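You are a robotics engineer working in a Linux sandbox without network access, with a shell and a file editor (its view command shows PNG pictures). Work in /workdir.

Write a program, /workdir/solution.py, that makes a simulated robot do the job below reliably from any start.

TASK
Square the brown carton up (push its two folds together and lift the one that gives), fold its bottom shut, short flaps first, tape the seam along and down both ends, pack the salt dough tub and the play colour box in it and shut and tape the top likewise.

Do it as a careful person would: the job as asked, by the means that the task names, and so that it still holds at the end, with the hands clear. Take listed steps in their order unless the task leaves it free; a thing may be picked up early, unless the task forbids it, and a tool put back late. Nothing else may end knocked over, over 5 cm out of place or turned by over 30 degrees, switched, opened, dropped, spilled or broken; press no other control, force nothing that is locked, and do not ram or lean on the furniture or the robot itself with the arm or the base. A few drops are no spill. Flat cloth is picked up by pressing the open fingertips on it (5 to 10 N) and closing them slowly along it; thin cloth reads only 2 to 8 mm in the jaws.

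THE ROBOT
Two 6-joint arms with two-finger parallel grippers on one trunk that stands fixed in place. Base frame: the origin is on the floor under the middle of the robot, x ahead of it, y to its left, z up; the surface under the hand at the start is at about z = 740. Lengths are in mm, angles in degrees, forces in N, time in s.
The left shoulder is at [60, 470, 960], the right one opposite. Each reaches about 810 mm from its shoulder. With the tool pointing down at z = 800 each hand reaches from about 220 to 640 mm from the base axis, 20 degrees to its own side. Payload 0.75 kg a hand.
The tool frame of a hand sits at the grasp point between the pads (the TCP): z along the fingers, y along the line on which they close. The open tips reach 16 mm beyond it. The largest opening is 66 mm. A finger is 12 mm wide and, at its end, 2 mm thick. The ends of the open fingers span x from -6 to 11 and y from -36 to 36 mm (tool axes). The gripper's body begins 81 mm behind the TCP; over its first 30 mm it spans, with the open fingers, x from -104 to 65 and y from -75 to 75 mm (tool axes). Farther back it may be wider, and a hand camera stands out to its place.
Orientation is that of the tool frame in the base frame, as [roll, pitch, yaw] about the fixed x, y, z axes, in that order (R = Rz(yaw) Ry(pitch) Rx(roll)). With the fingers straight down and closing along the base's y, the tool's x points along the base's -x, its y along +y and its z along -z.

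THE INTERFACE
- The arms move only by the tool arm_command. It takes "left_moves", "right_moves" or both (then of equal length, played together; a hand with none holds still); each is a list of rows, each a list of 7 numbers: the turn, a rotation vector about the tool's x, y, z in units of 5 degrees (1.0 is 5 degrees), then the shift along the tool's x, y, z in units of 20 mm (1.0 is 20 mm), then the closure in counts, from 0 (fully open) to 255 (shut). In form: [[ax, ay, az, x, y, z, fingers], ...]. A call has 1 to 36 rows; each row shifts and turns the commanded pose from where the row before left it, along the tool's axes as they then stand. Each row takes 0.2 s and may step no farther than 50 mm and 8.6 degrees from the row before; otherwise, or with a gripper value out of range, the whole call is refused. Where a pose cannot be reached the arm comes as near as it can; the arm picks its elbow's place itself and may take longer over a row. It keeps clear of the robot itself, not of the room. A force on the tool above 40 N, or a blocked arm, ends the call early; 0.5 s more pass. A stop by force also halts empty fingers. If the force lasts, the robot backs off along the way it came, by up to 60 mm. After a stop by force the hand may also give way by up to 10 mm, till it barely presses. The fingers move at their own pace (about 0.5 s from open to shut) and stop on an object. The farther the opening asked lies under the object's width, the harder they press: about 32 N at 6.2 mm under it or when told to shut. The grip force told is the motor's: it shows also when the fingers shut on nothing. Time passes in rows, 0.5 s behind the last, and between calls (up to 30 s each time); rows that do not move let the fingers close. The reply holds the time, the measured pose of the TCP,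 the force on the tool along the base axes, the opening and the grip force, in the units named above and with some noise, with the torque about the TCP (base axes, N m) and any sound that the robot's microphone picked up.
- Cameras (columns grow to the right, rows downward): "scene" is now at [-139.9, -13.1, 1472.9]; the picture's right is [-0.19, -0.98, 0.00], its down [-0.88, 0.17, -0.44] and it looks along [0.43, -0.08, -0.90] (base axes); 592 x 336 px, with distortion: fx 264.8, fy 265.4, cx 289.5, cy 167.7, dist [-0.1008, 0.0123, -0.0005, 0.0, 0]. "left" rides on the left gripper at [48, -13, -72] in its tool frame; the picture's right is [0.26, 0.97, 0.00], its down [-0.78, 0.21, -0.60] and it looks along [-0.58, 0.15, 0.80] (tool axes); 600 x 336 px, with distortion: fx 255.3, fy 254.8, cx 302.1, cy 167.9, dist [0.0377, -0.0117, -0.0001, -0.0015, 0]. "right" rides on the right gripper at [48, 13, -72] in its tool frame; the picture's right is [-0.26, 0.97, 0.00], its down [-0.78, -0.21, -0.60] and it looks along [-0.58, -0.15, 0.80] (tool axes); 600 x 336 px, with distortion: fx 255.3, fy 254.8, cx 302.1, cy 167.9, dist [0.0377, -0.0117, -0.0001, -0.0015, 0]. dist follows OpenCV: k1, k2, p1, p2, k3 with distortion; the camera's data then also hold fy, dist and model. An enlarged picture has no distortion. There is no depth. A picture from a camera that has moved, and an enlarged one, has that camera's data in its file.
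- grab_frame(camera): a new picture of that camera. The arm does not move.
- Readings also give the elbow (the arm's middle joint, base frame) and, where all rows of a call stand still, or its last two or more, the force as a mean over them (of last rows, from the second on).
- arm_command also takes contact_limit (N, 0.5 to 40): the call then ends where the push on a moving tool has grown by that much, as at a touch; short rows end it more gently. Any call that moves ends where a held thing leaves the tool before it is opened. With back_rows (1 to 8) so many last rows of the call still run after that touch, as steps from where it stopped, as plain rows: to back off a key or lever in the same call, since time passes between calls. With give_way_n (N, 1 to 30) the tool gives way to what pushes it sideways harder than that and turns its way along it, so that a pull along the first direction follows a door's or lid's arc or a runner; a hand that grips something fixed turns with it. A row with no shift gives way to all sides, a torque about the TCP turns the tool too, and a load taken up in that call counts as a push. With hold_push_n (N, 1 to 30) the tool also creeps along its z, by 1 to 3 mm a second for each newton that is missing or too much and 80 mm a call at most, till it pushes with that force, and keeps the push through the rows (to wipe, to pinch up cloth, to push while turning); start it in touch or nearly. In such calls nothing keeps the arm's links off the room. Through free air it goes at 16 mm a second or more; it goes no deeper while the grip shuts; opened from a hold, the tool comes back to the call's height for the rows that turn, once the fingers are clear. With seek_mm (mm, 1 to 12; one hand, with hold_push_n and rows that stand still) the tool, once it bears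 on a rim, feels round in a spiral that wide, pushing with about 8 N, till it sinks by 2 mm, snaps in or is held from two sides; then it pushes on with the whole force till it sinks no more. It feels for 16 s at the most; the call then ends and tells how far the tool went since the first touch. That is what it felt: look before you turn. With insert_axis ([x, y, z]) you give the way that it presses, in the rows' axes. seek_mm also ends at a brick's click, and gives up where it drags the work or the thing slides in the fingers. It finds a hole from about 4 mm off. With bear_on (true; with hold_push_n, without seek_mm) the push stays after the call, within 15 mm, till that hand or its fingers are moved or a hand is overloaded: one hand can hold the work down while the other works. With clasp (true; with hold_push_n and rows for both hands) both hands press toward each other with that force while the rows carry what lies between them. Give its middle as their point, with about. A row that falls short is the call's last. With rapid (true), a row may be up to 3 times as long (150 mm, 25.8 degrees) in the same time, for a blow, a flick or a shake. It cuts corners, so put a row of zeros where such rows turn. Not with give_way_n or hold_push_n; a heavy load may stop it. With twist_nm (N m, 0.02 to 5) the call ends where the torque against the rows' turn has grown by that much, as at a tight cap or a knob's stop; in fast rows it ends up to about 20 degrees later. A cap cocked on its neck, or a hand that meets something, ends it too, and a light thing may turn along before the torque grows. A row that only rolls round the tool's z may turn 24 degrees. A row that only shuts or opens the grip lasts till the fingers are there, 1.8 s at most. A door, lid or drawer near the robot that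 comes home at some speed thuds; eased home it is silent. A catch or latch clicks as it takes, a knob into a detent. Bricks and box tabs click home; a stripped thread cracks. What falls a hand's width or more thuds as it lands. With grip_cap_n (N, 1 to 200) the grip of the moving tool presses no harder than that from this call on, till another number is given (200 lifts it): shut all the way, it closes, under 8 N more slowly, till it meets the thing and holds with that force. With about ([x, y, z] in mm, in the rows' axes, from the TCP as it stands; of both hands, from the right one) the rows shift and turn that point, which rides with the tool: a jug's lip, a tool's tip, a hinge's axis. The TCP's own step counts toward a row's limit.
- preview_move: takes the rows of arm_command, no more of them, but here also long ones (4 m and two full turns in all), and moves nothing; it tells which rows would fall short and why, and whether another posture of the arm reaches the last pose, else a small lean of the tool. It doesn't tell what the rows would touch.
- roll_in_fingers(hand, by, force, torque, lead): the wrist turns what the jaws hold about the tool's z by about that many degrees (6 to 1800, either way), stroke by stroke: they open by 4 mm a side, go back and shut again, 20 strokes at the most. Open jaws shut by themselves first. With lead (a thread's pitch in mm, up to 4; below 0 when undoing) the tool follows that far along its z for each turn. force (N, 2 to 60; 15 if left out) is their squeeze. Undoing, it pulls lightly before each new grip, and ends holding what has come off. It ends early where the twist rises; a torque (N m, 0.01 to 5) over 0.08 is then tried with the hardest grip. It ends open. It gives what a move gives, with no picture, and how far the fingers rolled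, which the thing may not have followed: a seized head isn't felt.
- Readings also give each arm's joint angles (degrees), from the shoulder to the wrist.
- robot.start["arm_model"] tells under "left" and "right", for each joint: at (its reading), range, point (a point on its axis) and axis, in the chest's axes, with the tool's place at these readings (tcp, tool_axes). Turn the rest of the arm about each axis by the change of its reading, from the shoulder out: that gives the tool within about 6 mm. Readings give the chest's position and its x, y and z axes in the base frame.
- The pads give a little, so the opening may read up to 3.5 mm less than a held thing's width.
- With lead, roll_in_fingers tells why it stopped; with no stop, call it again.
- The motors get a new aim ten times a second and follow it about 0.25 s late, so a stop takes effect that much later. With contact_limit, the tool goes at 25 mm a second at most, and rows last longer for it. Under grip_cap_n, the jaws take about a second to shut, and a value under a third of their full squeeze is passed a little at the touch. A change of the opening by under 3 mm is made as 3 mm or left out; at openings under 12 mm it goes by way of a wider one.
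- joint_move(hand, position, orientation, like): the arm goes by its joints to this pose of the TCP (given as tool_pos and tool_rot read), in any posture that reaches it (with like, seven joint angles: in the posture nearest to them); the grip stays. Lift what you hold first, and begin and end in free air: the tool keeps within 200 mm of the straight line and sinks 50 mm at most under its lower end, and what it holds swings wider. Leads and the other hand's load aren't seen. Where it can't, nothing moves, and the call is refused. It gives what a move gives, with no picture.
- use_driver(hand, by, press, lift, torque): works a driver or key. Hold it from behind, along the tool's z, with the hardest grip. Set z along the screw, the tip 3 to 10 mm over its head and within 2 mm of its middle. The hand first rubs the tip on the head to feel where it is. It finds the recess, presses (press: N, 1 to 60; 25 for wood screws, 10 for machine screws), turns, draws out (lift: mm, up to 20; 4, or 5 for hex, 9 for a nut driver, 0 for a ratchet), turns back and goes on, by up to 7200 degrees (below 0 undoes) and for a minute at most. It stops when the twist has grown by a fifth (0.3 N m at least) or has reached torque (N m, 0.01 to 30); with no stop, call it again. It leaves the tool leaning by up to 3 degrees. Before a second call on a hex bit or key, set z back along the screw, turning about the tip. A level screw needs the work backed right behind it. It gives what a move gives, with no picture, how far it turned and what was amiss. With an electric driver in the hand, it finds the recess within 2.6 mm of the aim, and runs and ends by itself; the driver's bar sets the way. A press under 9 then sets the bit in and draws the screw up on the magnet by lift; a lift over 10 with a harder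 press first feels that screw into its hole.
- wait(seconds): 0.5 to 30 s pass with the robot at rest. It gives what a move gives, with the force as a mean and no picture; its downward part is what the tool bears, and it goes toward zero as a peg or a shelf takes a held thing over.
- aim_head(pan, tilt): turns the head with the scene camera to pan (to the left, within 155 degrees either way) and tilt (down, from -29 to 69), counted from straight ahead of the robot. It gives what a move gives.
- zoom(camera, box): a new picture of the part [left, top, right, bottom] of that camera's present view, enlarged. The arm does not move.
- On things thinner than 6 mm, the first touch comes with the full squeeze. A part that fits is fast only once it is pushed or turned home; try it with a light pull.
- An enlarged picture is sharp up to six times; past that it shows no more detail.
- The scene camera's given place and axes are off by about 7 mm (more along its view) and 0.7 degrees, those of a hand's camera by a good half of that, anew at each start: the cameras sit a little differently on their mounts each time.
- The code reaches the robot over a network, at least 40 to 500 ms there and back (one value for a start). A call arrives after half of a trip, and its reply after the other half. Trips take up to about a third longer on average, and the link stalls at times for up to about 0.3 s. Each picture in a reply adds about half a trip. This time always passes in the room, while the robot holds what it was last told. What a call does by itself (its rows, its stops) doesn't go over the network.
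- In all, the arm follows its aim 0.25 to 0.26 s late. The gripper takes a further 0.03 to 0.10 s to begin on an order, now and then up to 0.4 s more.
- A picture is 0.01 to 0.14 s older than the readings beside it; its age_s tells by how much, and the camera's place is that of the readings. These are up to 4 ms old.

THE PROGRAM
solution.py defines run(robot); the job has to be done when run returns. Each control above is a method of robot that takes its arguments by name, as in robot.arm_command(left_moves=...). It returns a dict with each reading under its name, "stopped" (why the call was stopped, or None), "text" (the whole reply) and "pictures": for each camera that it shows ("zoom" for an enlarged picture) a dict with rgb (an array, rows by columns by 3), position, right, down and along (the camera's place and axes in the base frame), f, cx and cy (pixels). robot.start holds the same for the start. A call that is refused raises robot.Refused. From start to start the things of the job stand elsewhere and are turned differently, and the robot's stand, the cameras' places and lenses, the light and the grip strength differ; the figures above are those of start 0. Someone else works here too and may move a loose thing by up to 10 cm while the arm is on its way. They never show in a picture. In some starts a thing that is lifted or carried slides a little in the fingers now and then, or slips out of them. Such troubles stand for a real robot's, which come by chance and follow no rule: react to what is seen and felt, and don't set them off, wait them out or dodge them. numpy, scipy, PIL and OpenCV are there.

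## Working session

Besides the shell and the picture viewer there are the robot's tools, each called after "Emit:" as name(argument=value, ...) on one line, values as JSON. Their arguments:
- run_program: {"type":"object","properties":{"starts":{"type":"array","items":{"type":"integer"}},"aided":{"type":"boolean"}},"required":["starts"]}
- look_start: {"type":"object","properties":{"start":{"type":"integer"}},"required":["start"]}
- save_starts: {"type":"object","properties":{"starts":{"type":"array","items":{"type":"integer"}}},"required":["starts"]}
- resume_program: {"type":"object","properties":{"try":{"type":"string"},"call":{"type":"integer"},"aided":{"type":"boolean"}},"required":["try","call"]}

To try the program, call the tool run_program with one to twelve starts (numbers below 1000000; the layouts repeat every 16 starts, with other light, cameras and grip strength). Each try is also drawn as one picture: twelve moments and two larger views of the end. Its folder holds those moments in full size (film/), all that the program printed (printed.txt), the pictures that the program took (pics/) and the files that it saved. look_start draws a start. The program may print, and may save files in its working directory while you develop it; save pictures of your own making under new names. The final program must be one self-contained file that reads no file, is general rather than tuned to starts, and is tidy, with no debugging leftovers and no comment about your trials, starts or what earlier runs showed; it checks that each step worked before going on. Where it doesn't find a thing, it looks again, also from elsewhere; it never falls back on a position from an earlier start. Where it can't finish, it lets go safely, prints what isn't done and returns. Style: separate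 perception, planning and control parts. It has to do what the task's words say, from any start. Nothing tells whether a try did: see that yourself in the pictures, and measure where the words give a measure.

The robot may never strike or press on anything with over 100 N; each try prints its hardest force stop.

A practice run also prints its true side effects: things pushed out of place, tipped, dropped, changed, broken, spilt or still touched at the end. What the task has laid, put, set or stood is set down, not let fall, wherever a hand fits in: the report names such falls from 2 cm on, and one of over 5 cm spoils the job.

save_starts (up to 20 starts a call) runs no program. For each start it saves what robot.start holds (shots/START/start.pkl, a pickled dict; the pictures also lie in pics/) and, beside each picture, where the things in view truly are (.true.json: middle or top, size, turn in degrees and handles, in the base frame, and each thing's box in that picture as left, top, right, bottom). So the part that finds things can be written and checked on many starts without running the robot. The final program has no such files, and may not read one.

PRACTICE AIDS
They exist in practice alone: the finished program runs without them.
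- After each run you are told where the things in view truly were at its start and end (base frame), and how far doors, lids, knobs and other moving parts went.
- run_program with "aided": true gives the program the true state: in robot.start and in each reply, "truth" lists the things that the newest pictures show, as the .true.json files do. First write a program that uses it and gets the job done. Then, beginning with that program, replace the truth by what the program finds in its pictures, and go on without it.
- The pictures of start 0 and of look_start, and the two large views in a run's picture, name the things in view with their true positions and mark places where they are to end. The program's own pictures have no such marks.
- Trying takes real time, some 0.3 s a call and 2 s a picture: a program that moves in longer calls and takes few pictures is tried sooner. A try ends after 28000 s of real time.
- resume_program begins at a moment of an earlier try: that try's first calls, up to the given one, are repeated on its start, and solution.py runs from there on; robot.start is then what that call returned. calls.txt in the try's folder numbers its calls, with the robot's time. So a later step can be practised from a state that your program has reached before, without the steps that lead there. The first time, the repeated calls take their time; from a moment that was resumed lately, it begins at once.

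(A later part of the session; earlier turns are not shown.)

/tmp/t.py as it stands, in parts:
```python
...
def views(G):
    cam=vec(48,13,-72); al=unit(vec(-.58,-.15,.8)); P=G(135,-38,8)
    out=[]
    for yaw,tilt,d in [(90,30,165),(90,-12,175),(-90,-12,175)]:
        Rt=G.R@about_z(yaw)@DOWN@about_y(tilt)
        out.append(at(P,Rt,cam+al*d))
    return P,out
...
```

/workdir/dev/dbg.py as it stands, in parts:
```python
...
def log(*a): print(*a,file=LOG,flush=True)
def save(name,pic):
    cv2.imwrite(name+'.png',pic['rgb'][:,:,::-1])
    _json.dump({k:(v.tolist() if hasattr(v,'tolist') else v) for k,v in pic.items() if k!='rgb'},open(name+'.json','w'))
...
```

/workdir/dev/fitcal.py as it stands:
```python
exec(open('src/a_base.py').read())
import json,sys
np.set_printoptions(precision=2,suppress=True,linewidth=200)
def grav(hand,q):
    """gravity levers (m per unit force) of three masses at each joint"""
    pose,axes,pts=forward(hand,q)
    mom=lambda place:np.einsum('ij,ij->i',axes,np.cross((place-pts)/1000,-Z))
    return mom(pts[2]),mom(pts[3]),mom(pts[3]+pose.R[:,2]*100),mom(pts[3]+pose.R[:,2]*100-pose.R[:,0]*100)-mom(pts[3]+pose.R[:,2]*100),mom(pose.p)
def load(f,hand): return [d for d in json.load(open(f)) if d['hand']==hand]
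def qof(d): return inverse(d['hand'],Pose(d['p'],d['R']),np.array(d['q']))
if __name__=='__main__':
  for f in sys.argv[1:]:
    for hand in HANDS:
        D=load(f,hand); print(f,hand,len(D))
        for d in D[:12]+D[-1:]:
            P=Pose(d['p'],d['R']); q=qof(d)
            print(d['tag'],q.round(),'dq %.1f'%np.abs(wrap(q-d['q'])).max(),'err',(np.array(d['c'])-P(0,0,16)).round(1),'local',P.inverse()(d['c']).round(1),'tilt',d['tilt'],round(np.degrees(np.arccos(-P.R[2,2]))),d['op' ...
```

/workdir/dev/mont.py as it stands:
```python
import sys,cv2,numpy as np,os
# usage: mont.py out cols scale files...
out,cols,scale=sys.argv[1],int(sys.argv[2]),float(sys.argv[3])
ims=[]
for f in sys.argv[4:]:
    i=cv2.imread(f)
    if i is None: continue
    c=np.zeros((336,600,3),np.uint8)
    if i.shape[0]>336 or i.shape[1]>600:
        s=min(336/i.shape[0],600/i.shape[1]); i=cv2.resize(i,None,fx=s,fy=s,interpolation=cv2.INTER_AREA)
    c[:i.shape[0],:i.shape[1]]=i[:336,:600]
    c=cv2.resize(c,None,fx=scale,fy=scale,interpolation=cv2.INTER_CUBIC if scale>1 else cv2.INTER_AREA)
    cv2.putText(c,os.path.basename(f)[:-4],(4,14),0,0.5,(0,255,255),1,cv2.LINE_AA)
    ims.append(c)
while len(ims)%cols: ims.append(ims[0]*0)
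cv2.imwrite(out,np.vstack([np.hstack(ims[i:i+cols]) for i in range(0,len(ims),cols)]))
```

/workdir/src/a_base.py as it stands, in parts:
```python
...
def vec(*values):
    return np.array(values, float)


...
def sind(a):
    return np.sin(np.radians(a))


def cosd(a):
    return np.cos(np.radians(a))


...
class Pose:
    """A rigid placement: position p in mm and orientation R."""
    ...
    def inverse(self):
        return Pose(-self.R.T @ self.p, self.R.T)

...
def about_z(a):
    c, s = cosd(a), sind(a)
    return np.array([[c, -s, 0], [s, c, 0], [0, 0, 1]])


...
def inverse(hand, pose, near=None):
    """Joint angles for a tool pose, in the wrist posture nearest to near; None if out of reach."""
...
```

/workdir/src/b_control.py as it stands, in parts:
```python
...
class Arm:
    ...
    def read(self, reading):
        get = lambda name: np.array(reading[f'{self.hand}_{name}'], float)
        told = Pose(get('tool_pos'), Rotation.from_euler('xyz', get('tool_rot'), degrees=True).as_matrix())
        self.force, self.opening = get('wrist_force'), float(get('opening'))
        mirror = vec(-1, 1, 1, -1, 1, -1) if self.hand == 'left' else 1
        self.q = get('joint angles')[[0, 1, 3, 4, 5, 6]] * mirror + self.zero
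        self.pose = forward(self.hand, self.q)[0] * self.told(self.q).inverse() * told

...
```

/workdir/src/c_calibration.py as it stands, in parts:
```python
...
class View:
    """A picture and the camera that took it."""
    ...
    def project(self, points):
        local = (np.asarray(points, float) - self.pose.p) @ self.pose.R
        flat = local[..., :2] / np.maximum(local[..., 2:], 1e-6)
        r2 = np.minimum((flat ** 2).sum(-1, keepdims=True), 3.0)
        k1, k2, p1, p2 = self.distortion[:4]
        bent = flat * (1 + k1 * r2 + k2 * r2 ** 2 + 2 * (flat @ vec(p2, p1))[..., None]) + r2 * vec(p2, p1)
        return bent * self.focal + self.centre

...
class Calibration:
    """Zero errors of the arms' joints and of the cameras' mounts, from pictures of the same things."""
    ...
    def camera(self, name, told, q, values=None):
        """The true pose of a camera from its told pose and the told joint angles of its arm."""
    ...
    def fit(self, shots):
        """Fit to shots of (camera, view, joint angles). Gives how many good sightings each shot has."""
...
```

Emit:
run_program(starts=[8,9,10,11,12,13,14,15], aided=true)

```text
start 8: the program ran to its end; ended at 66 s after 46 calls; force stops 0; side effects: none; picture: runs/072_start8/film.png
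truly, at the start (base frame, mm): brown carton middle [482.0, -61.0, 742.0], turned -67.0 degrees; salt dough tub middle [392.0, 213.0, 771.0], turned 165.0 degrees; brown carton inside top [444.0, -77.0, 813.0], turned -67.0 degrees; play colour box middle [493.0, 262.0, 765.0], turned 35.0 degrees; brown carton left bottom flap middle [397.0, -63.0, 748.0], turned to 0.0 degrees (shut 90.0, open 0.0); brown carton front bottom flap middle [405.0, -93.0, 742.0], turned to 0.0 degrees (shut 90.0, open 0.0); brown carton back bottom flap middle [459.0, -222.0, 751.0], turned to 0.0 degrees (shut 90.0, open 0.0); brown carton left wall middle [471.0, -33.0, 748.0], turned to 2.0 degrees (shut 90.0, open 0.0); brown carton back wall middle [536.0, -190.0, 751.0], turned to 178.0 degrees (shut 90.0, open 0.0); brown carton left top flap middle [545.0, -2.0, 748.0], turned to 0.0 degrees (shut 90.0, open 0.0); brown carton front top flap middle [560.0, -29.0, 742.0], turned to 0.0 degrees (shut 90.0, open 0.0); brown carton back top flap middle [614.0, -158.0, 751.0], turned to 0.0 degrees (shut 90.0, open 0.0); noodle die middle [378.0, 350.0, 747.0], turned 90.0 degrees; pin cap middle [473.0, 350.0, 749.0], turned 90.0 degrees; star die middle [388.0, 440.0, 747.0], turned 90.0 degrees; red tape gun middle [517.0, -432.0, 769.0], turned -4.0 degrees
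truly, at the end (base frame, mm): brown carton middle [482.0, -61.0, 742.0], turned -67.0 degrees; salt dough tub middle [392.0, 213.0, 771.0], turned 165.0 degrees; brown carton inside top [444.0, -77.0, 813.0], turned -67.0 degrees; play colour box middle [493.0, 262.0, 765.0], turned 35.0 degrees; catch dish middle [378.0, 690.0, 751.0], turned 90.0 degrees; star die middle [388.0, 440.0, 747.0], turned 90.0 degrees; pivot pin middle [493.0, 695.0, 780.0], turned 90.0 degrees; pin block middle [493.0, 695.0, 762.0], turned -90.0 degrees; lever knob middle [483.0, 440.0, 757.0], turned 90.0 degrees; press stand middle [536.0, 565.0, 837.0], turned -90.0 degrees; noodle die middle [378.0, 350.0, 747.0], turned 90.0 degrees; red tape gun middle [517.0, -432.0, 769.0], turned -4.0 degrees; pin cap middle [473.0, 350.0, 749.0], turned 90.0 degrees; press lever middle [506.0, 775.0, 756.0], turned -86.0 degrees
truly, parts that move: brown carton left bottom flap turns from 90 (shut) to 0 (open) degrees: 0 at the start, 0 to 0 on the way, 0 at the end; brown carton front bottom flap turns from 90 (shut) to 0 (open) degrees: 0 at the start, 0 to 0 on the way, 0 at the end; brown carton back bottom flap turns from 90 (shut) to 0 (open) degrees: 0 at the start, 0 to 0 on the way, 0 at the end; brown carton left wall turns from 90 (shut) to 0 (open) degrees: 2 at the start, 2 to 2 on the way, 2 at the end; brown carton back wall turns from 90 (shut) to 0 (open) degrees: 178 at the start, 178 to 178 on the way, 178 at the end; brown carton left top flap turns from 90 (shut) to 0 (open) degrees: 0 at the start, 0 to 0 on the way, 0 at the end; brown carton front top flap turns from 90 (shut) to 0 (open) degrees: 0 at the start, 0 to 0 on the way, 0 at the end; brown carton back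 top flap turns from 90 (shut) to 0 (open) degrees: 0 at the start, 0 to 0 on the way, 0 at the end

start 9: the program ran to its end; ended at 54 s after 46 calls; force stops 0; side effects: none; picture: runs/072_start9/film.png
truly, at the start (base frame, mm): salt dough tub middle [347.0, 111.0, 771.0], turned 157.0 degrees; brown carton inside top [241.0, -89.0, 813.0], turned -88.0 degrees; play colour box middle [456.0, 36.0, 765.0], turned -143.0 degrees; brown carton back top flap middle [372.0, -224.0, 751.0], turned to 0.0 degrees (shut 90.0, open 0.0); brown carton back wall middle [289.0, -227.0, 751.0], turned to 178.0 degrees (shut 90.0, open 0.0); carton leaflet middle [645.0, -233.0, 873.0], turned -90.0 degrees; brown carton back bottom flap middle [205.0, -230.0, 751.0], turned to 0.0 degrees (shut 90.0, open 0.0); brown carton left top flap middle [362.0, -54.0, 748.0], turned to 0.0 degrees (shut 90.0, open 0.0); brown carton front top flap middle [367.0, -84.0, 742.0], turned to 0.0 degrees (shut 90.0, open 0.0); pin cap middle [373.0, 250.0, 749.0], turned 90.0 degrees; brown carton left wall middle [282.0, -57.0, 748.0], turned to 2.0 degrees (shut 90.0, open 0.0); noodle die middle [278.0, 250.0, 747.0], turned 90.0 degrees; press piston middle [478.0, 245.0, 777.0], turned 90.0 degrees; brown carton left bottom flap middle [202.0, -60.0, 748.0], turned to 0.0 degrees (shut 90.0, open 0.0); lever knob middle [383.0, 340.0, 757.0], turned 90.0 degrees; star die middle [288.0, 340.0, 747.0], turned 90.0 degrees
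truly, at the end (base frame, mm): brown carton middle [283.0, -87.0, 742.0], turned -88.0 degrees; salt dough tub middle [347.0, 111.0, 771.0], turned 157.0 degrees; brown carton inside top [241.0, -89.0, 813.0], turned -88.0 degrees; play colour box middle [456.0, 36.0, 765.0], turned -143.0 degrees; pivot pin middle [393.0, 595.0, 780.0], turned 90.0 degrees; catch dish middle [278.0, 590.0, 751.0], turned 90.0 degrees; pin block middle [393.0, 595.0, 762.0], turned -90.0 degrees; red tape gun middle [442.0, -599.0, 769.0], turned 10.0 degrees; press stand middle [436.0, 465.0, 837.0], turned -90.0 degrees; press lever middle [406.0, 675.0, 756.0], turned -86.0 degrees; star die middle [288.0, 340.0, 747.0], turned 90.0 degrees; lever knob middle [383.0, 340.0, 757.0], turned 90.0 degrees; press barrel middle [488.0, 335.0, 775.0], turned 90.0 degrees
truly, parts that move: brown carton back top flap turns from 90 (shut) to 0 (open) degrees: 0 at the start, 0 to 0 on the way, 0 at the end; brown carton back wall turns from 90 (shut) to 0 (open) degrees: 178 at the start, 178 to 178 on the way, 178 at the end; brown carton back bottom flap turns from 90 (shut) to 0 (open) degrees: 0 at the start, 0 to 0 on the way, 0 at the end; brown carton left top flap turns from 90 (shut) to 0 (open) degrees: 0 at the start, 0 to 0 on the way, 0 at the end; brown carton front top flap turns from 90 (shut) to 0 (open) degrees: 0 at the start, 0 to 0 on the way, 0 at the end; brown carton left wall turns from 90 (shut) to 0 (open) degrees: 2 at the start, 2 to 2 on the way, 2 at the end; brown carton left bottom flap turns from 90 (shut) to 0 (open) degrees: 0 at the start, 0 to 0 on the way, 0 at the end; brown carton front bottom flap turns from 90 (shut) to 0 (open) degrees: 0 at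 the start, 0 to 0 on the way, 0 at the end

start 10: the program ran to its end; ended at 52 s after 46 calls; force stops 0; side effects: none; picture: runs/072_start10/film.png
truly, at the start (base frame, mm): brown carton middle [365.0, -69.0, 742.0], turned -111.0 degrees; salt dough tub middle [327.0, 167.0, 771.0], turned 158.0 degrees; brown carton inside top [326.0, -54.0, 813.0], turned -111.0 degrees; play colour box middle [461.0, 174.0, 765.0], turned 99.0 degrees; brown carton left bottom flap middle [301.0, -12.0, 748.0], turned to 0.0 degrees (shut 90.0, open 0.0); brown carton left wall middle [376.0, -41.0, 748.0], turned to 2.0 degrees (shut 90.0, open 0.0); brown carton front bottom flap middle [287.0, -39.0, 742.0], turned to 0.0 degrees (shut 90.0, open 0.0); brown carton left top flap middle [451.0, -69.0, 748.0], turned to 0.0 degrees (shut 90.0, open 0.0); press piston middle [478.0, 395.0, 777.0], turned 90.0 degrees; pin cap middle [373.0, 400.0, 749.0], turned 90.0 degrees; brown carton front top flap middle [443.0, -99.0, 742.0], turned to 0.0 degrees (shut 90.0, open 0.0); brown carton back bottom flap middle [237.0, -169.0, 751.0], turned to 0.0 degrees (shut 90.0, open 0.0); brown carton back wall middle [315.0, -199.0, 751.0], turned to 178.0 degrees (shut 90.0, open 0.0); noodle die middle [278.0, 400.0, 747.0], turned 90.0 degrees; brown carton back top flap middle [393.0, -230.0, 751.0], turned to 0.0 degrees (shut 90.0, open 0.0); press barrel middle [488.0, 485.0, 775.0], turned 90.0 degrees
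truly, at the end (base frame, mm): brown carton middle [365.0, -69.0, 742.0], turned -111.0 degrees; salt dough tub middle [327.0, 167.0, 771.0], turned 158.0 degrees; brown carton inside top [326.0, -54.0, 813.0], turned -111.0 degrees; play colour box middle [461.0, 174.0, 765.0], turned 99.0 degrees; star die middle [288.0, 490.0, 747.0], turned 90.0 degrees; press stand middle [436.0, 615.0, 837.0], turned -90.0 degrees; lever knob middle [383.0, 490.0, 757.0], turned 90.0 degrees; pivot pin middle [393.0, 745.0, 780.0], turned 90.0 degrees; catch dish middle [278.0, 740.0, 751.0], turned 90.0 degrees; noodle die middle [278.0, 400.0, 747.0], turned 90.0 degrees; press barrel middle [488.0, 485.0, 775.0], turned 90.0 degrees; pin block middle [393.0, 745.0, 762.0], turned -90.0 degrees; pin cap middle [373.0, 400.0, 749.0], turned 90.0 degrees; red tape gun middle [417.0, -396.0, 769.0], turned 27.0 degrees; press piston middle [478.0, 395.0, 777.0], turned 90.0 degrees; press lever middle [406.0, 825.0, 756.0], turned -86.0 degrees
truly, parts that move: brown carton left bottom flap turns from 90 (shut) to 0 (open) degrees: 0 at the start, 0 to 0 on the way, 0 at the end; brown carton left wall turns from 90 (shut) to 0 (open) degrees: 2 at the start, 2 to 2 on the way, 2 at the end; brown carton front bottom flap turns from 90 (shut) to 0 (open) degrees: 0 at the start, 0 to 0 on the way, 0 at the end; brown carton left top flap turns from 90 (shut) to 0 (open) degrees: 0 at the start, 0 to 0 on the way, 0 at the end; brown carton front top flap turns from 90 (shut) to 0 (open) degrees: 0 at the start, 0 to 0 on the way, 0 at the end; brown carton back bottom flap turns from 90 (shut) to 0 (open) degrees: 0 at the start, 0 to 0 on the way, 0 at the end; brown carton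 back wall turns from 90 (shut) to 0 (open) degrees: 178 at the start, 178 to 178 on the way, 178 at the end; brown carton back top flap turns from 90 (shut) to 0 (open) degrees: 0 at the start, 0 to 0 on the way, 0 at the end

start 11: the program ran to its end; ended at 48 s after 46 calls; force stops 0; side effects: none; picture: runs/072_start11/film.png
truly, at the start (base frame, mm): brown carton middle [403.0, -195.0, 742.0], turned -90.0 degrees; salt dough tub middle [414.0, 79.0, 771.0], turned 88.0 degrees; brown carton inside top [361.0, -195.0, 813.0], turned -90.0 degrees; play colour box middle [519.0, -40.0, 765.0], turned -175.0 degrees; brown carton back wall middle [403.0, -335.0, 751.0], turned to 178.0 degrees (shut 90.0, open 0.0); brown carton back top flap middle [487.0, -335.0, 751.0], turned to 0.0 degrees (shut 90.0, open 0.0); brown carton back bottom flap middle [319.0, -335.0, 751.0], turned to 0.0 degrees (shut 90.0, open 0.0); brown carton left wall middle [403.0, -165.0, 748.0], turned to 2.0 degrees (shut 90.0, open 0.0); brown carton front top flap middle [487.0, -195.0, 742.0], turned to 0.0 degrees (shut 90.0, open 0.0); brown carton front bottom flap middle [319.0, -195.0, 742.0], turned to 0.0 degrees (shut 90.0, open 0.0); brown carton left top flap middle [483.0, -165.0, 748.0], turned to 0.0 degrees (shut 90.0, open 0.0); brown carton left bottom flap middle [323.0, -165.0, 748.0], turned to 0.0 degrees (shut 90.0, open 0.0); noodle die middle [328.0, 250.0, 747.0], turned 90.0 degrees; pin cap middle [423.0, 250.0, 749.0], turned 90.0 degrees; red tape gun middle [442.0, -571.0, 769.0], turned 10.0 degrees; press piston middle [528.0, 245.0, 777.0], turned 90.0 degrees
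truly, at the end (base frame, mm): brown carton middle [403.0, -195.0, 742.0], turned -90.0 degrees; salt dough tub middle [414.0, 79.0, 771.0], turned 88.0 degrees; brown carton inside top [361.0, -195.0, 813.0], turned -90.0 degrees; play colour box middle [519.0, -40.0, 765.0], turned -175.0 degrees; pivot pin middle [443.0, 595.0, 780.0], turned 90.0 degrees; catch dish middle [328.0, 590.0, 751.0], turned 90.0 degrees; pin block middle [443.0, 595.0, 762.0], turned -90.0 degrees; red tape gun middle [442.0, -571.0, 769.0], turned 10.0 degrees; press lever middle [456.0, 675.0, 756.0], turned -86.0 degrees; press stand middle [486.0, 465.0, 837.0], turned -90.0 degrees; brown carton right bottom flap middle [323.0, -365.0, 744.0], turned to -0.0 degrees (shut 90.0, open 0.0); brown carton back bottom flap middle [319.0, -335.0, 751.0], turned to 0.0 degrees (shut 90.0, open 0.0); star die middle [338.0, 340.0, 747.0], turned 90.0 degrees; brown carton right wall middle [403.0, -365.0, 744.0], turned to 2.0 degrees (shut 90.0, open 0.0); brown carton back wall middle [403.0, -335.0, 751.0], turned to 178.0 degrees (shut 90.0, open 0.0); lever knob middle [433.0, 340.0, 757.0], turned 90.0 degrees
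truly, parts that move: brown carton back wall turns from 90 (shut) to 0 (open) degrees: 178 at the start, 178 to 178 on the way, 178 at the end; brown carton back top flap turns from 90 (shut) to 0 (open) degrees: 0 at the start, 0 to 0 on the way, 0 at the end; brown carton back bottom flap turns from 90 (shut) to 0 (open) degrees: 0 at the start, 0 to 0 on the way, 0 at the end; brown carton left wall turns from 90 (shut) to 0 (open) degrees: 2 at the start, 2 to 2 on the way, 2 at the end; brown carton front top flap turns from 90 (shut) to 0 (open) degrees: 0 at the start, 0 to 0 on the way, 0 at the end; brown carton front bottom flap turns from 90 (shut) to 0 (open) degrees: 0 at the start, 0 to 0 on the way, 0 at the end; brown carton left top flap turns from 90 (shut) to 0 (open) degrees: 0 at the start, 0 to 0 on the way, 0 at the end; brown carton left bottom flap turns from 90 (shut) to 0 (open) degrees: 0 at the start, 0 to 0 on the way, 0 at the end

start 12: the program ran to its end; ended at 48 s after 46 calls; force stops 0; side effects: none; picture: runs/072_start12/film.png
truly, at the start (base frame, mm): brown carton middle [403.0, 5.0, 742.0], turned -90.0 degrees; salt dough tub middle [442.0, 196.0, 771.0], turned 13.0 degrees; brown carton inside top [361.0, 5.0, 813.0], turned -90.0 degrees; play colour box middle [466.0, 296.0, 765.0], turned -91.0 degrees; brown carton back bottom flap middle [319.0, -135.0, 751.0], turned to 0.0 degrees (shut 90.0, open 0.0); brown carton back wall middle [403.0, -135.0, 751.0], turned to 178.0 degrees (shut 90.0, open 0.0); brown carton front bottom flap middle [319.0, 5.0, 742.0], turned to 0.0 degrees (shut 90.0, open 0.0); brown carton left bottom flap middle [323.0, 35.0, 748.0], turned to 0.0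 degrees (shut 90.0, open 0.0); brown carton back top flap middle [487.0, -135.0, 751.0], turned to 0.0 degrees (shut 90.0, open 0.0); brown carton left wall middle [403.0, 35.0, 748.0], turned to 2.0 degrees (shut 90.0, open 0.0); brown carton front top flap middle [487.0, 5.0, 742.0], turned to 0.0 degrees (shut 90.0, open 0.0); brown carton left top flap middle [483.0, 35.0, 748.0], turned to 0.0 degrees (shut 90.0, open 0.0); pin cap middle [423.0, 450.0, 749.0], turned 90.0 degrees; press piston middle [528.0, 445.0, 777.0], turned 90.0 degrees; noodle die middle [328.0, 450.0, 747.0], turned 90.0 degrees; red tape gun middle [442.0, -371.0, 769.0], turned 10.0 degrees
truly, at the end (base frame, mm): brown carton middle [403.0, 5.0, 742.0], turned -90.0 degrees; salt dough tub middle [442.0, 196.0, 771.0], turned 13.0 degrees; brown carton inside top [361.0, 5.0, 813.0], turned -90.0 degrees; play colour box middle [466.0, 296.0, 765.0], turned -91.0 degrees; star die middle [338.0, 540.0, 747.0], turned 90.0 degrees; noodle die middle [328.0, 450.0, 747.0], turned 90.0 degrees; lever knob middle [433.0, 540.0, 757.0], turned 90.0 degrees; pin cap middle [423.0, 450.0, 749.0], turned 90.0 degrees; press stand middle [486.0, 665.0, 837.0], turned -90.0 degrees; pivot pin middle [443.0, 795.0, 780.0], turned 90.0 degrees; press barrel middle [538.0, 535.0, 775.0], turned 90.0 degrees; catch dish middle [328.0, 790.0, 751.0], turned 90.0 degrees; red tape gun middle [442.0, -371.0, 769.0], turned 10.0 degrees; press piston middle [528.0, 445.0, 777.0], turned 90.0 degrees; pin block middle [443.0, 795.0, 762.0], turned -90.0 degrees
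truly, parts that move: brown carton back bottom flap turns from 90 (shut) to 0 (open) degrees: 0 at the start, 0 to 0 on the way, 0 at the end; brown carton back wall turns from 90 (shut) to 0 (open) degrees: 178 at the start, 178 to 178 on the way, 178 at the end; brown carton front bottom flap turns from 90 (shut) to 0 (open) degrees: 0 at the start, 0 to 0 on the way, 0 at the end; brown carton left bottom flap turns from 90 (shut) to 0 (open) degrees: 0 at the start, 0 to 0 on the way, 0 at the end; brown carton back top flap turns from 90 (shut) to 0 (open) degrees: 0 at the start, 0 to 0 on the way, 0 at the end; brown carton left wall turns from 90 (shut) to 0 (open) degrees: 2 at the start, 2 to 2 on the way, 2 at the end; brown carton front top flap turns from 90 (shut) to 0 (open) degrees: 0 at the start, 0 to 0 on the way, 0 at the end; brown carton left top flap turns from 90 (shut) to 0 (open) degrees: 0 at the start, 0 to 0 on the way, 0 at the end

start 13: the program ran to its end; ended at 47 s after 46 calls; force stops 0; side effects: none; picture: runs/072_start13/film.png
truly, at the start (base frame, mm): salt dough tub middle [321.0, 33.0, 771.0], turned 117.0 degrees; brown carton inside top [434.0, -142.0, 813.0], turned -115.0 degrees; play colour box middle [523.0, 30.0, 765.0], turned 80.0 degrees; pivot pin middle [443.0, 645.0, 780.0], turned 90.0 degrees; pin block middle [443.0, 645.0, 762.0], turned -90.0 degrees; catch dish middle [328.0, 640.0, 751.0], turned 90.0 degrees; brown carton back wall middle [413.0, -287.0, 751.0], turned to 178.0 degrees (shut 90.0, open 0.0); brown carton back bottom flap middle [337.0, -252.0, 751.0], turned to 0.0 degrees (shut 90.0, open 0.0); press lever middle [456.0, 725.0, 756.0], turned -86.0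 degrees; brown carton back top flap middle [489.0, -322.0, 751.0], turned to 0.0 degrees (shut 90.0, open 0.0); press stand middle [486.0, 515.0, 837.0], turned -90.0 degrees; brown carton left wall middle [485.0, -133.0, 748.0], turned to 2.0 degrees (shut 90.0, open 0.0); brown carton front bottom flap middle [396.0, -125.0, 742.0], turned to 0.0 degrees (shut 90.0, open 0.0); brown carton front top flap middle [548.0, -195.0, 742.0], turned to 0.0 degrees (shut 90.0, open 0.0); brown carton left bottom flap middle [412.0, -99.0, 748.0], turned to 0.0 degrees (shut 90.0, open 0.0); brown carton left top flap middle [557.0, -166.0, 748.0], turned to 0.0 degrees (shut 90.0, open 0.0)
truly, at the end (base frame, mm): brown carton middle [472.0, -160.0, 742.0], turned -115.0 degrees; salt dough tub middle [321.0, 33.0, 771.0], turned 117.0 degrees; brown carton inside top [434.0, -142.0, 813.0], turned -115.0 degrees; play colour box middle [523.0, 30.0, 765.0], turned 80.0 degrees; pivot pin middle [443.0, 645.0, 780.0], turned 90.0 degrees; catch dish middle [328.0, 640.0, 751.0], turned 90.0 degrees; pin block middle [443.0, 645.0, 762.0], turned -90.0 degrees; red tape gun middle [448.0, -500.0, 769.0], turned 3.0 degrees; press stand middle [486.0, 515.0, 837.0], turned -90.0 degrees; star die middle [338.0, 390.0, 747.0], turned 90.0 degrees; press lever middle [456.0, 725.0, 756.0], turned -86.0 degrees; lever knob middle [433.0, 390.0, 757.0], turned 90.0 degrees; noodle die middle [328.0, 300.0, 747.0], turned 90.0 degrees; brown carton right wall middle [400.0, -314.0, 744.0], turned to 2.0 degrees (shut 90.0, open 0.0); press barrel middle [538.0, 385.0, 775.0], turned 90.0 degrees; brown carton right bottom flap middle [328.0, -280.0, 744.0], turned to -0.0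 degrees (shut 90.0, open 0.0)
truly, parts that move: brown carton back wall turns from 90 (shut) to 0 (open) degrees: 178 at the start, 178 to 178 on the way, 178 at the end; brown carton back bottom flap turns from 90 (shut) to 0 (open) degrees: 0 at the start, 0 to 0 on the way, 0 at the end; brown carton back top flap turns from 90 (shut) to 0 (open) degrees: 0 at the start, 0 to 0 on the way, 0 at the end; brown carton left wall turns from 90 (shut) to 0 (open) degrees: 2 at the start, 2 to 2 on the way, 2 at the end; brown carton front bottom flap turns from 90 (shut) to 0 (open) degrees: 0 at the start, 0 to 0 on the way, 0 at the end; brown carton front top flap turns from 90 (shut) to 0 (open) degrees: 0 at the start, 0 to 0 on the way, 0 at the end; brown carton left bottom flap turns from 90 (shut) to 0 (open) degrees: 0 at the start, 0 to 0 on the way, 0 at the end; brown carton left top flap turns from 90 (shut) to 0 (open) degrees: 0 at the start, 0 to 0 on the way, 0 at the end

start 14: the program ran to its end; ended at 73 s after 45 calls; force stops 0; side effects: none; picture: runs/072_start14/film.png
truly, at the start (base frame, mm): salt dough tub middle [338.0, 45.0, 771.0], turned -177.0 degrees; brown carton inside top [455.0, -121.0, 813.0], turned -139.0 degrees; play colour box middle [340.0, 219.0, 765.0], turned -21.0 degrees; brown carton back bottom flap middle [321.0, -180.0, 751.0], turned to 0.0 degrees (shut 90.0, open 0.0); brown carton back wall middle [376.0, -244.0, 751.0], turned to 178.0 degrees (shut 90.0, open 0.0); brown carton left bottom flap middle [453.0, -72.0, 748.0], turned to 0.0 degrees (shut 90.0, open 0.0); brown carton front bottom flap middle [427.0, -89.0, 742.0], turned to 0.0 degrees (shut 90.0, open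 0.0); brown carton back top flap middle [431.0, -307.0, 751.0], turned to 0.0 degrees (shut 90.0, open 0.0); noodle die middle [328.0, 350.0, 747.0], turned 90.0 degrees; pin cap middle [423.0, 350.0, 749.0], turned 90.0 degrees; brown carton left wall middle [505.0, -133.0, 748.0], turned to 2.0 degrees (shut 90.0, open 0.0); press piston middle [528.0, 345.0, 777.0], turned 90.0 degrees; brown carton front top flap middle [537.0, -216.0, 742.0], turned to 0.0 degrees (shut 90.0, open 0.0); brown carton left top flap middle [557.0, -193.0, 748.0], turned to 0.0 degrees (shut 90.0, open 0.0); star die middle [338.0, 440.0, 747.0], turned 90.0 degrees; red tape gun middle [469.0, -436.0, 769.0], turned -1.0 degrees
truly, at the end (base frame, mm): salt dough tub middle [338.0, 45.0, 771.0], turned -177.0 degrees; brown carton inside top [455.0, -121.0, 813.0], turned -139.0 degrees; play colour box middle [340.0, 219.0, 765.0], turned -21.0 degrees; pivot pin middle [443.0, 695.0, 780.0], turned 90.0 degrees; catch dish middle [328.0, 690.0, 751.0], turned 90.0 degrees; star die middle [338.0, 440.0, 747.0], turned 90.0 degrees; press stand middle [486.0, 565.0, 837.0], turned -90.0 degrees; pin block middle [443.0, 695.0, 762.0], turned -90.0 degrees; lever knob middle [433.0, 440.0, 757.0], turned 90.0 degrees; red tape gun middle [469.0, -436.0, 769.0], turned -1.0 degrees; noodle die middle [328.0, 350.0, 747.0], turned 90.0 degrees; press barrel middle [538.0, 435.0, 775.0], turned 90.0 degrees; press lever middle [456.0, 775.0, 756.0], turned -86.0 degrees; pin cap middle [423.0, 350.0, 749.0], turned 90.0 degrees; brown carton right top flap middle [405.0, -324.0, 744.0], turned to -0.0 degrees (shut 90.0, open 0.0); brown carton back top flap middle [431.0, -307.0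, 751.0], turned to 0.0 degrees (shut 90.0, open 0.0)
truly, parts that move: brown carton back bottom flap turns from 90 (shut) to 0 (open) degrees: 0 at the start, 0 to 0 on the way, 0 at the end; brown carton back wall turns from 90 (shut) to 0 (open) degrees: 178 at the start, 178 to 178 on the way, 178 at the end; brown carton left bottom flap turns from 90 (shut) to 0 (open) degrees: 0 at the start, 0 to 0 on the way, 0 at the end; brown carton front bottom flap turns from 90 (shut) to 0 (open) degrees: 0 at the start, 0 to 0 on the way, 0 at the end; brown carton back top flap turns from 90 (shut) to 0 (open) degrees: 0 at the start, 0 to 0 on the way, 0 at the end; brown carton left wall turns from 90 (shut) to 0 (open) degrees: 2 at the start, 2 to 2 on the way, 2 at the end; brown carton front top flap turns from 90 (shut) to 0 (open) degrees: 0 at the start, 0 to 0 on the way, 0 at the end; brown carton left top flap turns from 90 (shut) to 0 (open) degrees: 0 at the start, 0 to 0 on the way, 0 at the end

start 15: the program ran to its end; ended at 48 s after 46 calls; force stops 0; side effects: none; picture: runs/072_start15/film.png
truly, at the start (base frame, mm): salt dough tub middle [492.0, 74.0, 771.0], turned 126.0 degrees; brown carton inside top [471.0, -100.0, 813.0], turned -101.0 degrees; play colour box middle [373.0, 150.0, 765.0], turned -126.0 degrees; brown carton back bottom flap middle [404.0, -230.0, 751.0], turned to 0.0 degrees (shut 90.0, open 0.0); brown carton left bottom flap middle [439.0, -64.0, 748.0], turned to 0.0 degrees (shut 90.0, open 0.0); brown carton back wall middle [486.0, -246.0, 751.0], turned to 178.0 degrees (shut 90.0, open 0.0); noodle die middle [378.0, 350.0, 747.0], turned 90.0 degrees; brown carton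 front bottom flap middle [430.0, -93.0, 742.0], turned to 0.0 degrees (shut 90.0, open 0.0); pin cap middle [473.0, 350.0, 749.0], turned 90.0 degrees; brown carton left wall middle [518.0, -79.0, 748.0], turned to 2.0 degrees (shut 90.0, open 0.0); red tape gun middle [473.0, -427.0, 769.0], turned 20.0 degrees; brown carton back top flap middle [568.0, -262.0, 751.0], turned to 0.0 degrees (shut 90.0, open 0.0); press piston middle [578.0, 345.0, 777.0], turned 90.0 degrees; star die middle [388.0, 440.0, 747.0], turned 90.0 degrees; brown carton front top flap middle [595.0, -124.0, 742.0], turned to 0.0 degrees (shut 90.0, open 0.0); brown carton left top flap middle [597.0, -94.0, 748.0], turned to 0.0 degrees (shut 90.0, open 0.0)
truly, at the end (base frame, mm): brown carton middle [512.0, -108.0, 742.0], turned -101.0 degrees; salt dough tub middle [492.0, 74.0, 771.0], turned 126.0 degrees; brown carton inside top [471.0, -100.0, 813.0], turned -101.0 degrees; play colour box middle [373.0, 150.0, 765.0], turned -126.0 degrees; catch dish middle [378.0, 690.0, 751.0], turned 90.0 degrees; star die middle [388.0, 440.0, 747.0], turned 90.0 degrees; pivot pin middle [493.0, 695.0, 780.0], turned 90.0 degrees; pin block middle [493.0, 695.0, 762.0], turned -90.0 degrees; lever knob middle [483.0, 440.0, 757.0], turned 90.0 degrees; press stand middle [535.0, 565.0, 837.0], turned -90.0 degrees; red tape gun middle [473.0, -427.0, 769.0], turned 20.0 degrees; noodle die middle [378.0, 350.0, 747.0], turned 90.0 degrees; pin cap middle [473.0, 350.0, 749.0], turned 90.0 degrees; press lever middle [506.0, 775.0, 756.0], turned -86.0 degrees
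truly, parts that move: brown carton back bottom flap turns from 90 (shut) to 0 (open) degrees: 0 at the start, 0 to 0 on the way, 0 at the end; brown carton left bottom flap turns from 90 (shut) to 0 (open) degrees: 0 at the start, 0 to 0 on the way, 0 at the end; brown carton back wall turns from 90 (shut) to 0 (open) degrees: 178 at the start, 178 to 178 on the way, 178 at the end; brown carton front bottom flap turns from 90 (shut) to 0 (open) degrees: 0 at the start, 0 to 0 on the way, 0 at the end; brown carton left wall turns from 90 (shut) to 0 (open) degrees: 2 at the start, 2 to 2 on the way, 2 at the end; brown carton back top flap turns from 90 (shut) to 0 (open) degrees: 0 at the start, 0 to 0 on the way, 0 at the end; brown carton front top flap turns from 90 (shut) to 0 (open) degrees: 0 at the start, 0 to 0 on the way, 0 at the end; brown carton left top flap turns from 90 (shut) to 0 (open) degrees: 0 at the start, 0 to 0 on the way, 0 at the end
```

```bash
cd /workdir; ls -d runs/072*
```

```text
runs/072_start10
runs/072_start11
runs/072_start12
runs/072_start13
runs/072_start14
runs/072_start15
runs/072_start8
runs/072_start9
```

```bash
cd /workdir
cat > dev/cal_eval.py <<'E'
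exec(open('/workdir/src/a_base.py').read()); exec(open('/workdir/src/c_calibration.py').read())
import pickle,sys,time,glob,os
from multiprocessing import Pool
np.set_printoptions(precision=1,suppress=True,linewidth=200)
def pts(t):
    c=np.array(t['centre']); s=np.array(t['size'])/2
    if t['name']=='play colour box':
        return np.array([[i,j,k] for i in(-1,1) for j in(-1,1) for k in(-1,1)])*s@about_z(t['yaw']).T+c
    a=np.radians(np.arange(0,360,10)); return np.array([[s[0]*np.cos(x),s[0]*np.sin(x),k*s[2]] for x in a for k in(-1,1)])+c
def one(d):
    cv2.setNumThreads(1)
    out=pickle.load(open(d+'/views.pkl','rb')); shots=[]; tr=[]
    for name,rd,pic,truth in out[1:]:
        shots.append((name,View(pic),None if rd is None else inverse(name,Pose(rd[0],rd[1]),rd[2]))); tr.append(truth)
    c=Calibration()
    if os.path.exists(d+'/cal.npy') and 'fresh' not in sys.argv: c.values=np.load(d+'/cal.npy')
    else: c.fit(shots); np.save(d+'/cal.npy',c.values)
    obs=[]
    for (name,v,q),T in zip(shots,tr):
        v.pose=c.camera(name,v.pose,q)
        for t in T or []:
            if t['name'] in('play colour box','noodle die','star die','press barrel','catch dish','salt dough tub') and 'box' in t:
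                b=np.array(t['box'],float)
                if b[0]>2 and b[1]>2 and b[2]<v.size[0]-3 and b[3]<v.size[1]-3: obs.append((name,v,pts(t),b,t['name']))
    s=d[-8:]
    for who in (('left','right'),('left',),('right',),('scene',)):
        O=[o for o in obs if o[0] in who]
        def res(x):
            r=[]
            for n,v,P,b,_ in O:
                u=v.project(P+x[:3]); e=np.r_[u.min(0),u.max(0)]-b
                r.append((e[:2]+e[2:])/2*np.linalg.norm(P.mean(0)-v.pose.p)/v.focal[0])
            return np.r_[np.concatenate(r),x*[.02,.02,.02 if who!=('scene',) else 5]]
        if not O: s+=' none'; continue
        r=least_squares(res,np.zeros(3),loss='soft_l1',f_scale=1.5)
        s+=f" {who[0][0] if len(who)==1 else 'B'}{len(O)} {r.x} {np.median(np.abs(r.fun)):.1f}"
    return s+f" sc {c.values[24:27]}"
if __name__=='__main__':
    ds=sorted(glob.glob('/workdir/runs/07[12]_*'),key=lambda d:int(d.split('start')[1]))
    with Pool(2) as p:
        for s in p.imap(one,ds): print(s,flush=True)
E
OMP_NUM_THREADS=1 OPENBLAS_NUM_THREADS=1 timeout 560 python3 dev/cal_eval.py
```

```text
1_start0 none none none none sc [ -7.3   2.3 -25.9]
1_start1 none none none none sc [-5.9  2.4 -4.5]
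1_start2 none none none none sc [2.1 5.4 2.1]
1_start3 none none none none sc [14.  -0.6  2.8]
1_start4 none none none none sc [ 3.7  1.1 10.9]
1_start5 none none none none sc [  0.2   6.6 -14.6]
1_start6 none none none none sc [ 5.3 -7.  12.8]
1_start7 none none none none sc [3.8 4.6 3.3]
2_start8 none none none none sc [  0.3 -10.3  -9.6]
2_start9 none none none none sc [2.2 3.9 4.1]
_start10 none none none none sc [3.9 1.  7.9]
_start11 none none none none sc [-1.7  0.1  0.2]
_start12 none none none none sc [-7.8 -3.  16.4]
_start13 none none none none sc [-4.8  1.6  1.5]
_start14 none none none none sc [-2.3 -0.7  3.1]
_start15 none none none none sc [  2.3   2.9 -11.4]
```

```bash
cd /workdir; python3 - <<'E'
import pickle
out=pickle.load(open('runs/072_start12/views.pkl','rb'))
for n,rd,pic,tr in out[:8]:
    print(n, None if tr is None else [(t['name'],[k for k in t if k not in('name','centre','size','yaw','tilt','foot_top_z')]) for t in tr if 'carton' not in t['name']][:2])
E
ls runs/072_start12 runs/072_start12/pics | head -40; cat dev/fit2.py | head -40
```

```text
full [('salt dough tub', []), ('play colour box', [])]
scene [('salt dough tub', []), ('play colour box', [])]
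scene [('salt dough tub', []), ('play colour box', [])]
scene [('salt dough tub', []), ('play colour box', [])]
scene [('salt dough tub', []), ('play colour box', [])]
left [('salt dough tub', []), ('play colour box', [])]
left [('salt dough tub', []), ('play colour box', [])]
left [('salt dough tub', []), ('play colour box', [])]
runs/072_start12:
box.json
box.png
cal.npy
calls.txt
carton.json
carton.png
extra.pkl
film
film.png
full.json
full.png
gun.json
gun.png
log.txt
pics
printed.txt
solution.py
tub.json
tub.png
views.pkl

runs/072_start12/pics:
000_left.json
000_left.png
000_right.json
000_right.png
000_scene.json
000_scene.png
005_scene.json
005_scene.png
006_zoom.json
006_zoom.png
007_zoom.json
007_zoom.png
008_zoom.json
008_zoom.png
009_zoom.json
009_zoom.png
010_zoom.json
exec(open('dev/fitcal.py').read().split("if __name__")[0])
def torque(hand,q):
    e,w,h,side,tip=grav(hand,q)
    # N m, rough masses
    return np.array([0,1,0,0,0,0])*e*0.35*25+np.array([0,1,1,0,0,0])*w*8+h*9+side*1.0
def fit(f,hand,mode):
    D=load(f,hand); Q=[qof(d) for d in D]; T=[torque(hand,q) for q in Q]
    def model(x,q,t):
        dq=x[:6].copy()
        if 'f' in mode: dq+=x[12:18]*t
        if 'b' in mode: dq+=x[18:24]*np.tanh(t/0.1)
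        return forward(hand,q+dq)[0]*Pose(x[6:9],turn(x[9:12])@DOWN.T)
    def res(x):
        r=[]
        for d,q,t in zip(D,Q,T):
            B=model(x,q,t); tilt=np.degrees(np.arccos(np.clip(B.R[2,2],-1,1)))
            yaw=np.degrees(np.arctan2(B.R[1,0],B.R[0,0]))
            r+=[*(B.p-d['c']),tilt-d['tilt'],wrap(yaw-d['yaw'],180)*np.hypot(*B.R[:2,0])**2*(d['tilt']<60)]
        return np.r_[r,x[:6]*.05,x[9:]*.05]
    x0=np.zeros(24); x0[8]=16
    s=least_squares(res,x0,loss='soft_l1'); r=s.fun[:5*len(D)].reshape(-1,5)
    print(hand,mode,'rms',r.std(0),'\n  off',s.x[:6],'grasp',s.x[6:12],'\n  flex',s.x[12:18],'back',s.x[18:])
for f in sys.argv[1:]:
  for hand in HANDS:
    for mode in ('','f'): fit(f,hand,mode)
```

```bash
cd /workdir; python3 dev/mont.py view/m.png 3 0.85 runs/072_start9/full.png runs/072_start9/carton.png runs/072_start9/gun.png runs/072_start14/full.png runs/072_start14/carton.png runs/072_start14/tub.png runs/072_start11/full.png runs/072_start11/box.png runs/072_start10/gun.png
```

```text
[ WARN:0@0.030] global loadsave.cpp:275 findDecoder imread_('runs/072_start14/carton.png'): can't open/read file: check file path/integrity
```

View /workdir/view/m.png

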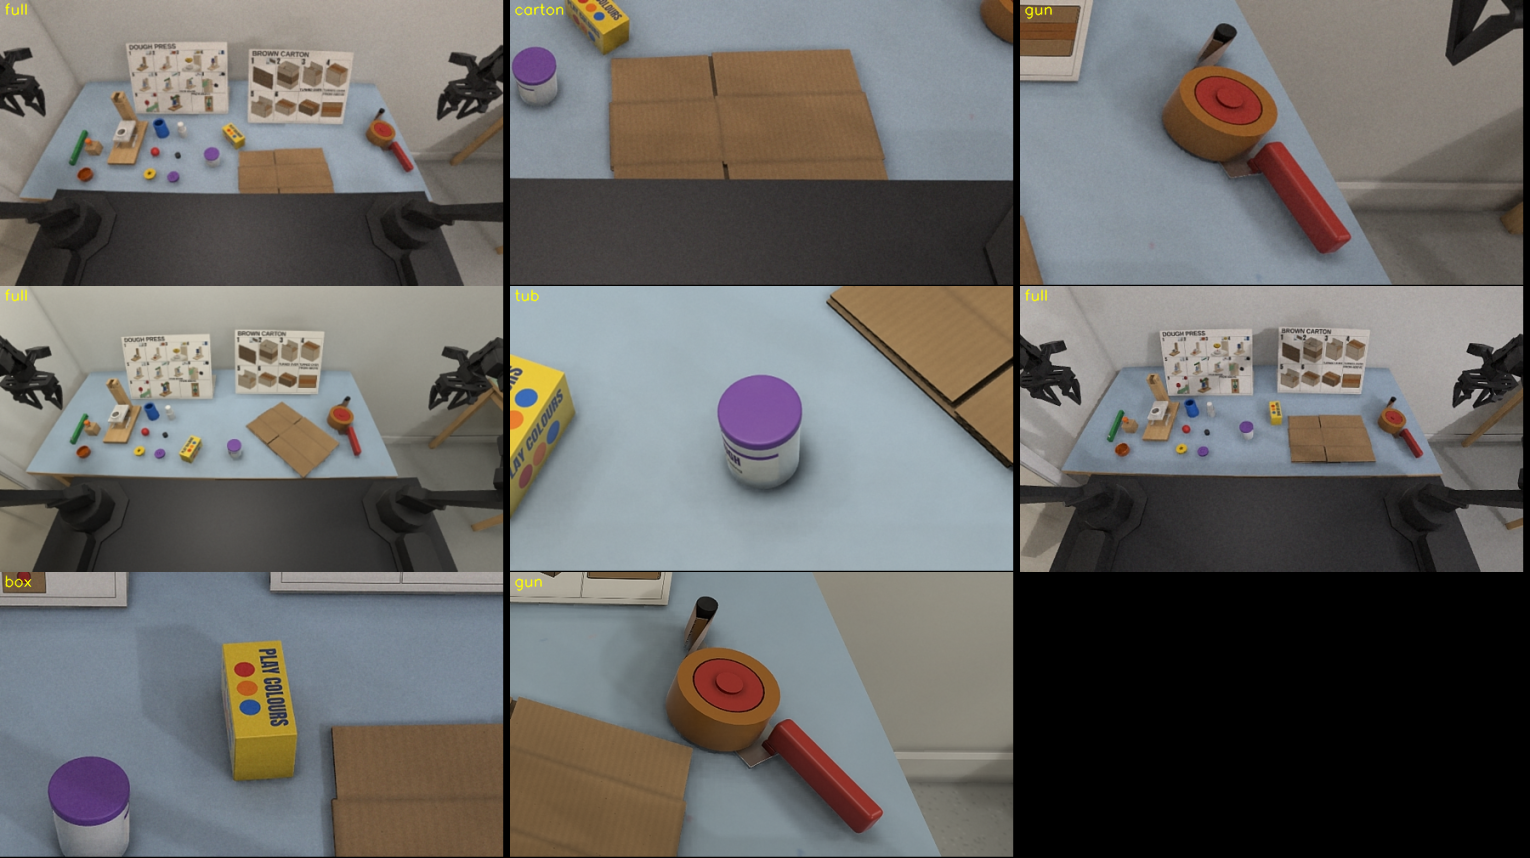

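```bash
cd /workdir; cat > dev/colours.py <<'E'
exec(open('/workdir/src/a_base.py').read()); exec(open('/workdir/src/c_calibration.py').read())
import pickle,glob
np.set_printoptions(precision=2,suppress=True,linewidth=200)
ds=sorted(glob.glob('/workdir/runs/07[12]_*'),key=lambda d:int(d.split('start')[1]))
S={}
for d in ds:
    out=pickle.load(open(d+'/views.pkl','rb')); extra,T=pickle.load(open(d+'/extra.pkl','rb')); c=Calibration(); c.values=np.load(d+'/cal.npy')
    def V(p):
        v=View(p); v.pose=c.camera('scene',v.pose,None); return v
    def col(v,P):
        u=v.project(np.reshape(P,(-1,3))).round().astype(int); u=u[(u>=0).all(1)&(u<v.size).all(1)]
        return np.median(cv2.blur(v.rgb,(3,3))[u[:,1],u[:,0]].astype(float),0)
    full=V(out[0][2]); g=np.array([[x,y,740] for x in range(300,520,10) for y in range(-400,600,10)])
    tab=col(full,g); r={'table':tab}
    ring=lambda r_:np.array([[r_*cosd(a),r_*sind(a),0] for a in range(0,360,20)])
    v=V(extra['salt dough tub']); r['lid']=col(v,vec(*T['salt dough tub']['centre'][:2],803)+ring(12))
    r['tabz']=col(v,g)
    v=V(extra['play colour box']); B=Pose(T['play colour box']['centre'],about_z(T['play colour box']['yaw'])); r['yellow']=col(v,[B(x,y,25) for x in(-44,44) for y in range(-18,19,3)])
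    v=V(extra['red tape gun']); G=Pose(T['red tape gun']['centre'],about_z(T['red tape gun']['yaw'])); r['red']=col(v,[G(x,-18,16) for x in range(-140,-50,5)]); r['roll']=col(v,G(35,10,25)+ring(48))
    v=V(out[2][2]); r['card']=col(v,np.array(T['brown carton left wall']['centre'])+ring(25))
    r['plat']=col(full,vec(50,0,833)+ring(50))
    for k,x in r.items():
        l=np.log(x/tab); S.setdefault(k,[]).append([l[0]-l[1],l[2]-l[1],l.mean(),l.max()])
    print(d[-7:],tab,r['card'],full.focal,end=' | ' if int(d.split('start')[1])%2==0 else '\n')
for k,x in S.items(): x=np.array(x); print(k,'med',np.median(x,0),'min',x.min(0),'max',x.max(0))
E
python3 dev/colours.py
```

```text
_start0 [146. 142. 137.] [127.  96.  62.] [264.8 265.4] | _start1 [163.  154.5 151. ] [141.5 108.   70.5] [279.8 280.4]Traceback (most recent call last):
  File "/workdir/dev/colours.py", line 19, in <module>
    v=V(extra['red tape gun']); G=Pose(T['red tape gun']['centre'],about_z(T['red tape gun']['yaw'])); r['red']=col(v,[G(x,-18,16) for x in range(-140,-50,5)]); r['roll']=col(v,G(35,10,25)+ring(48))
        ~~~~~^^^^^^^^^^^^^^^^
KeyError: 'red tape gun'
```

```bash
cd /workdir; sed -i "s/^    v=V(extra\['red tape gun'\]); /    if 'red tape gun' in extra: v=V(extra['red tape gun']); /" dev/colours.py; python3 dev/colours.py; python3 dev/mont.py view/m.png 4 0.65 $(for i in 0 1 2 3 4 5 6 7; do echo runs/071_start$i/full.png; done) $(for i in 8 9 10 11 12 13 14 15; do echo runs/072_start$i/full.png; done)
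```

```text
_start0 [146. 142. 137.] [127.  96.  62.] [264.8 265.4] | _start1 [163.  154.5 151. ] [141.5 108.   70.5] [279.8 280.4]
_start2 [175. 185. 190.] [156. 127.  85.] [274.5 275.1] | _start3 [145.5 141.  138. ] [139.5 102.5  65.5] [254.3 254.9]
_start4 [145.  133.  141.5] [125.5  98.5  70. ] [277.5 278.1] | _start5 [152. 173. 197.] [142.5 120.5  90.5] [262.3 262.9]
_start6 [120. 119. 120.] [113.5  84.5  57. ] [256.3 256.9] | _start7 [157. 164. 167.] [145.  114.5  78. ] [293.7 294.4]
_start8 [142. 159. 172.] [122.  98.  69.] [318.3 319.1] | _start9 [148. 147. 153.] [124.5  94.5  64.5] [271.6 272.3]
start10 [137. 135. 136.] [118.   92.5  62. ] [267.3 267.9] | start11 [129.  129.  134.5] [116.   90.5  64.5] [259.6 260.2]
start12 [126. 116. 115.] [116.5  88.   59. ] [269.  269.6] | start13 [150. 153. 156.] [142. 112.  77.] [307.3 308. ]
start14 [150.  153.  153.5] [147.5 117.   79.5] [253.7 254.3] | start15 [189. 200. 205.] [170.5 133.   90.5] [273.  273.6]
table med [0. 0. 0. 0.] min [0. 0. 0. 0.] max [0. 0. 0. 0.]
lid med [ 0.43  0.63 -0.4  -0.13] min [ 0.36  0.59 -0.51 -0.26] max [ 0.52  0.68 -0.25  0.02]
tabz med [-0.07  0.01 -0.02  0.02] min [-0.18 -0.03 -0.11 -0.11] max [-0.    0.06  0.12  0.16]
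yellow med [ 0.15 -0.92 -0.14  0.18] min [-0.18 -1.34 -0.46 -0.27] max [ 0.26 -0.12  0.02  0.45]
red med [ 1.09 -0.19 -0.73  0.04] min [-0.12 -0.21 -0.88 -0.07] max [ 1.18  0.02 -0.01  0.13]
roll med [ 0.46 -0.83 -0.56 -0.01] min [ 0.29 -0.87 -0.7  -0.1 ] max [ 0.53 -0.75 -0.52  0.08]
card med [ 0.26 -0.4  -0.4  -0.1 ] min [ 0.16 -0.43 -0.52 -0.17] max [ 0.33 -0.38 -0.31 -0.02]
plat med [ 0.05 -0.05 -0.77 -0.73] min [-0.06 -0.07 -0.87 -0.81] max [ 0.1  -0.02 -0.66 -0.62]
```

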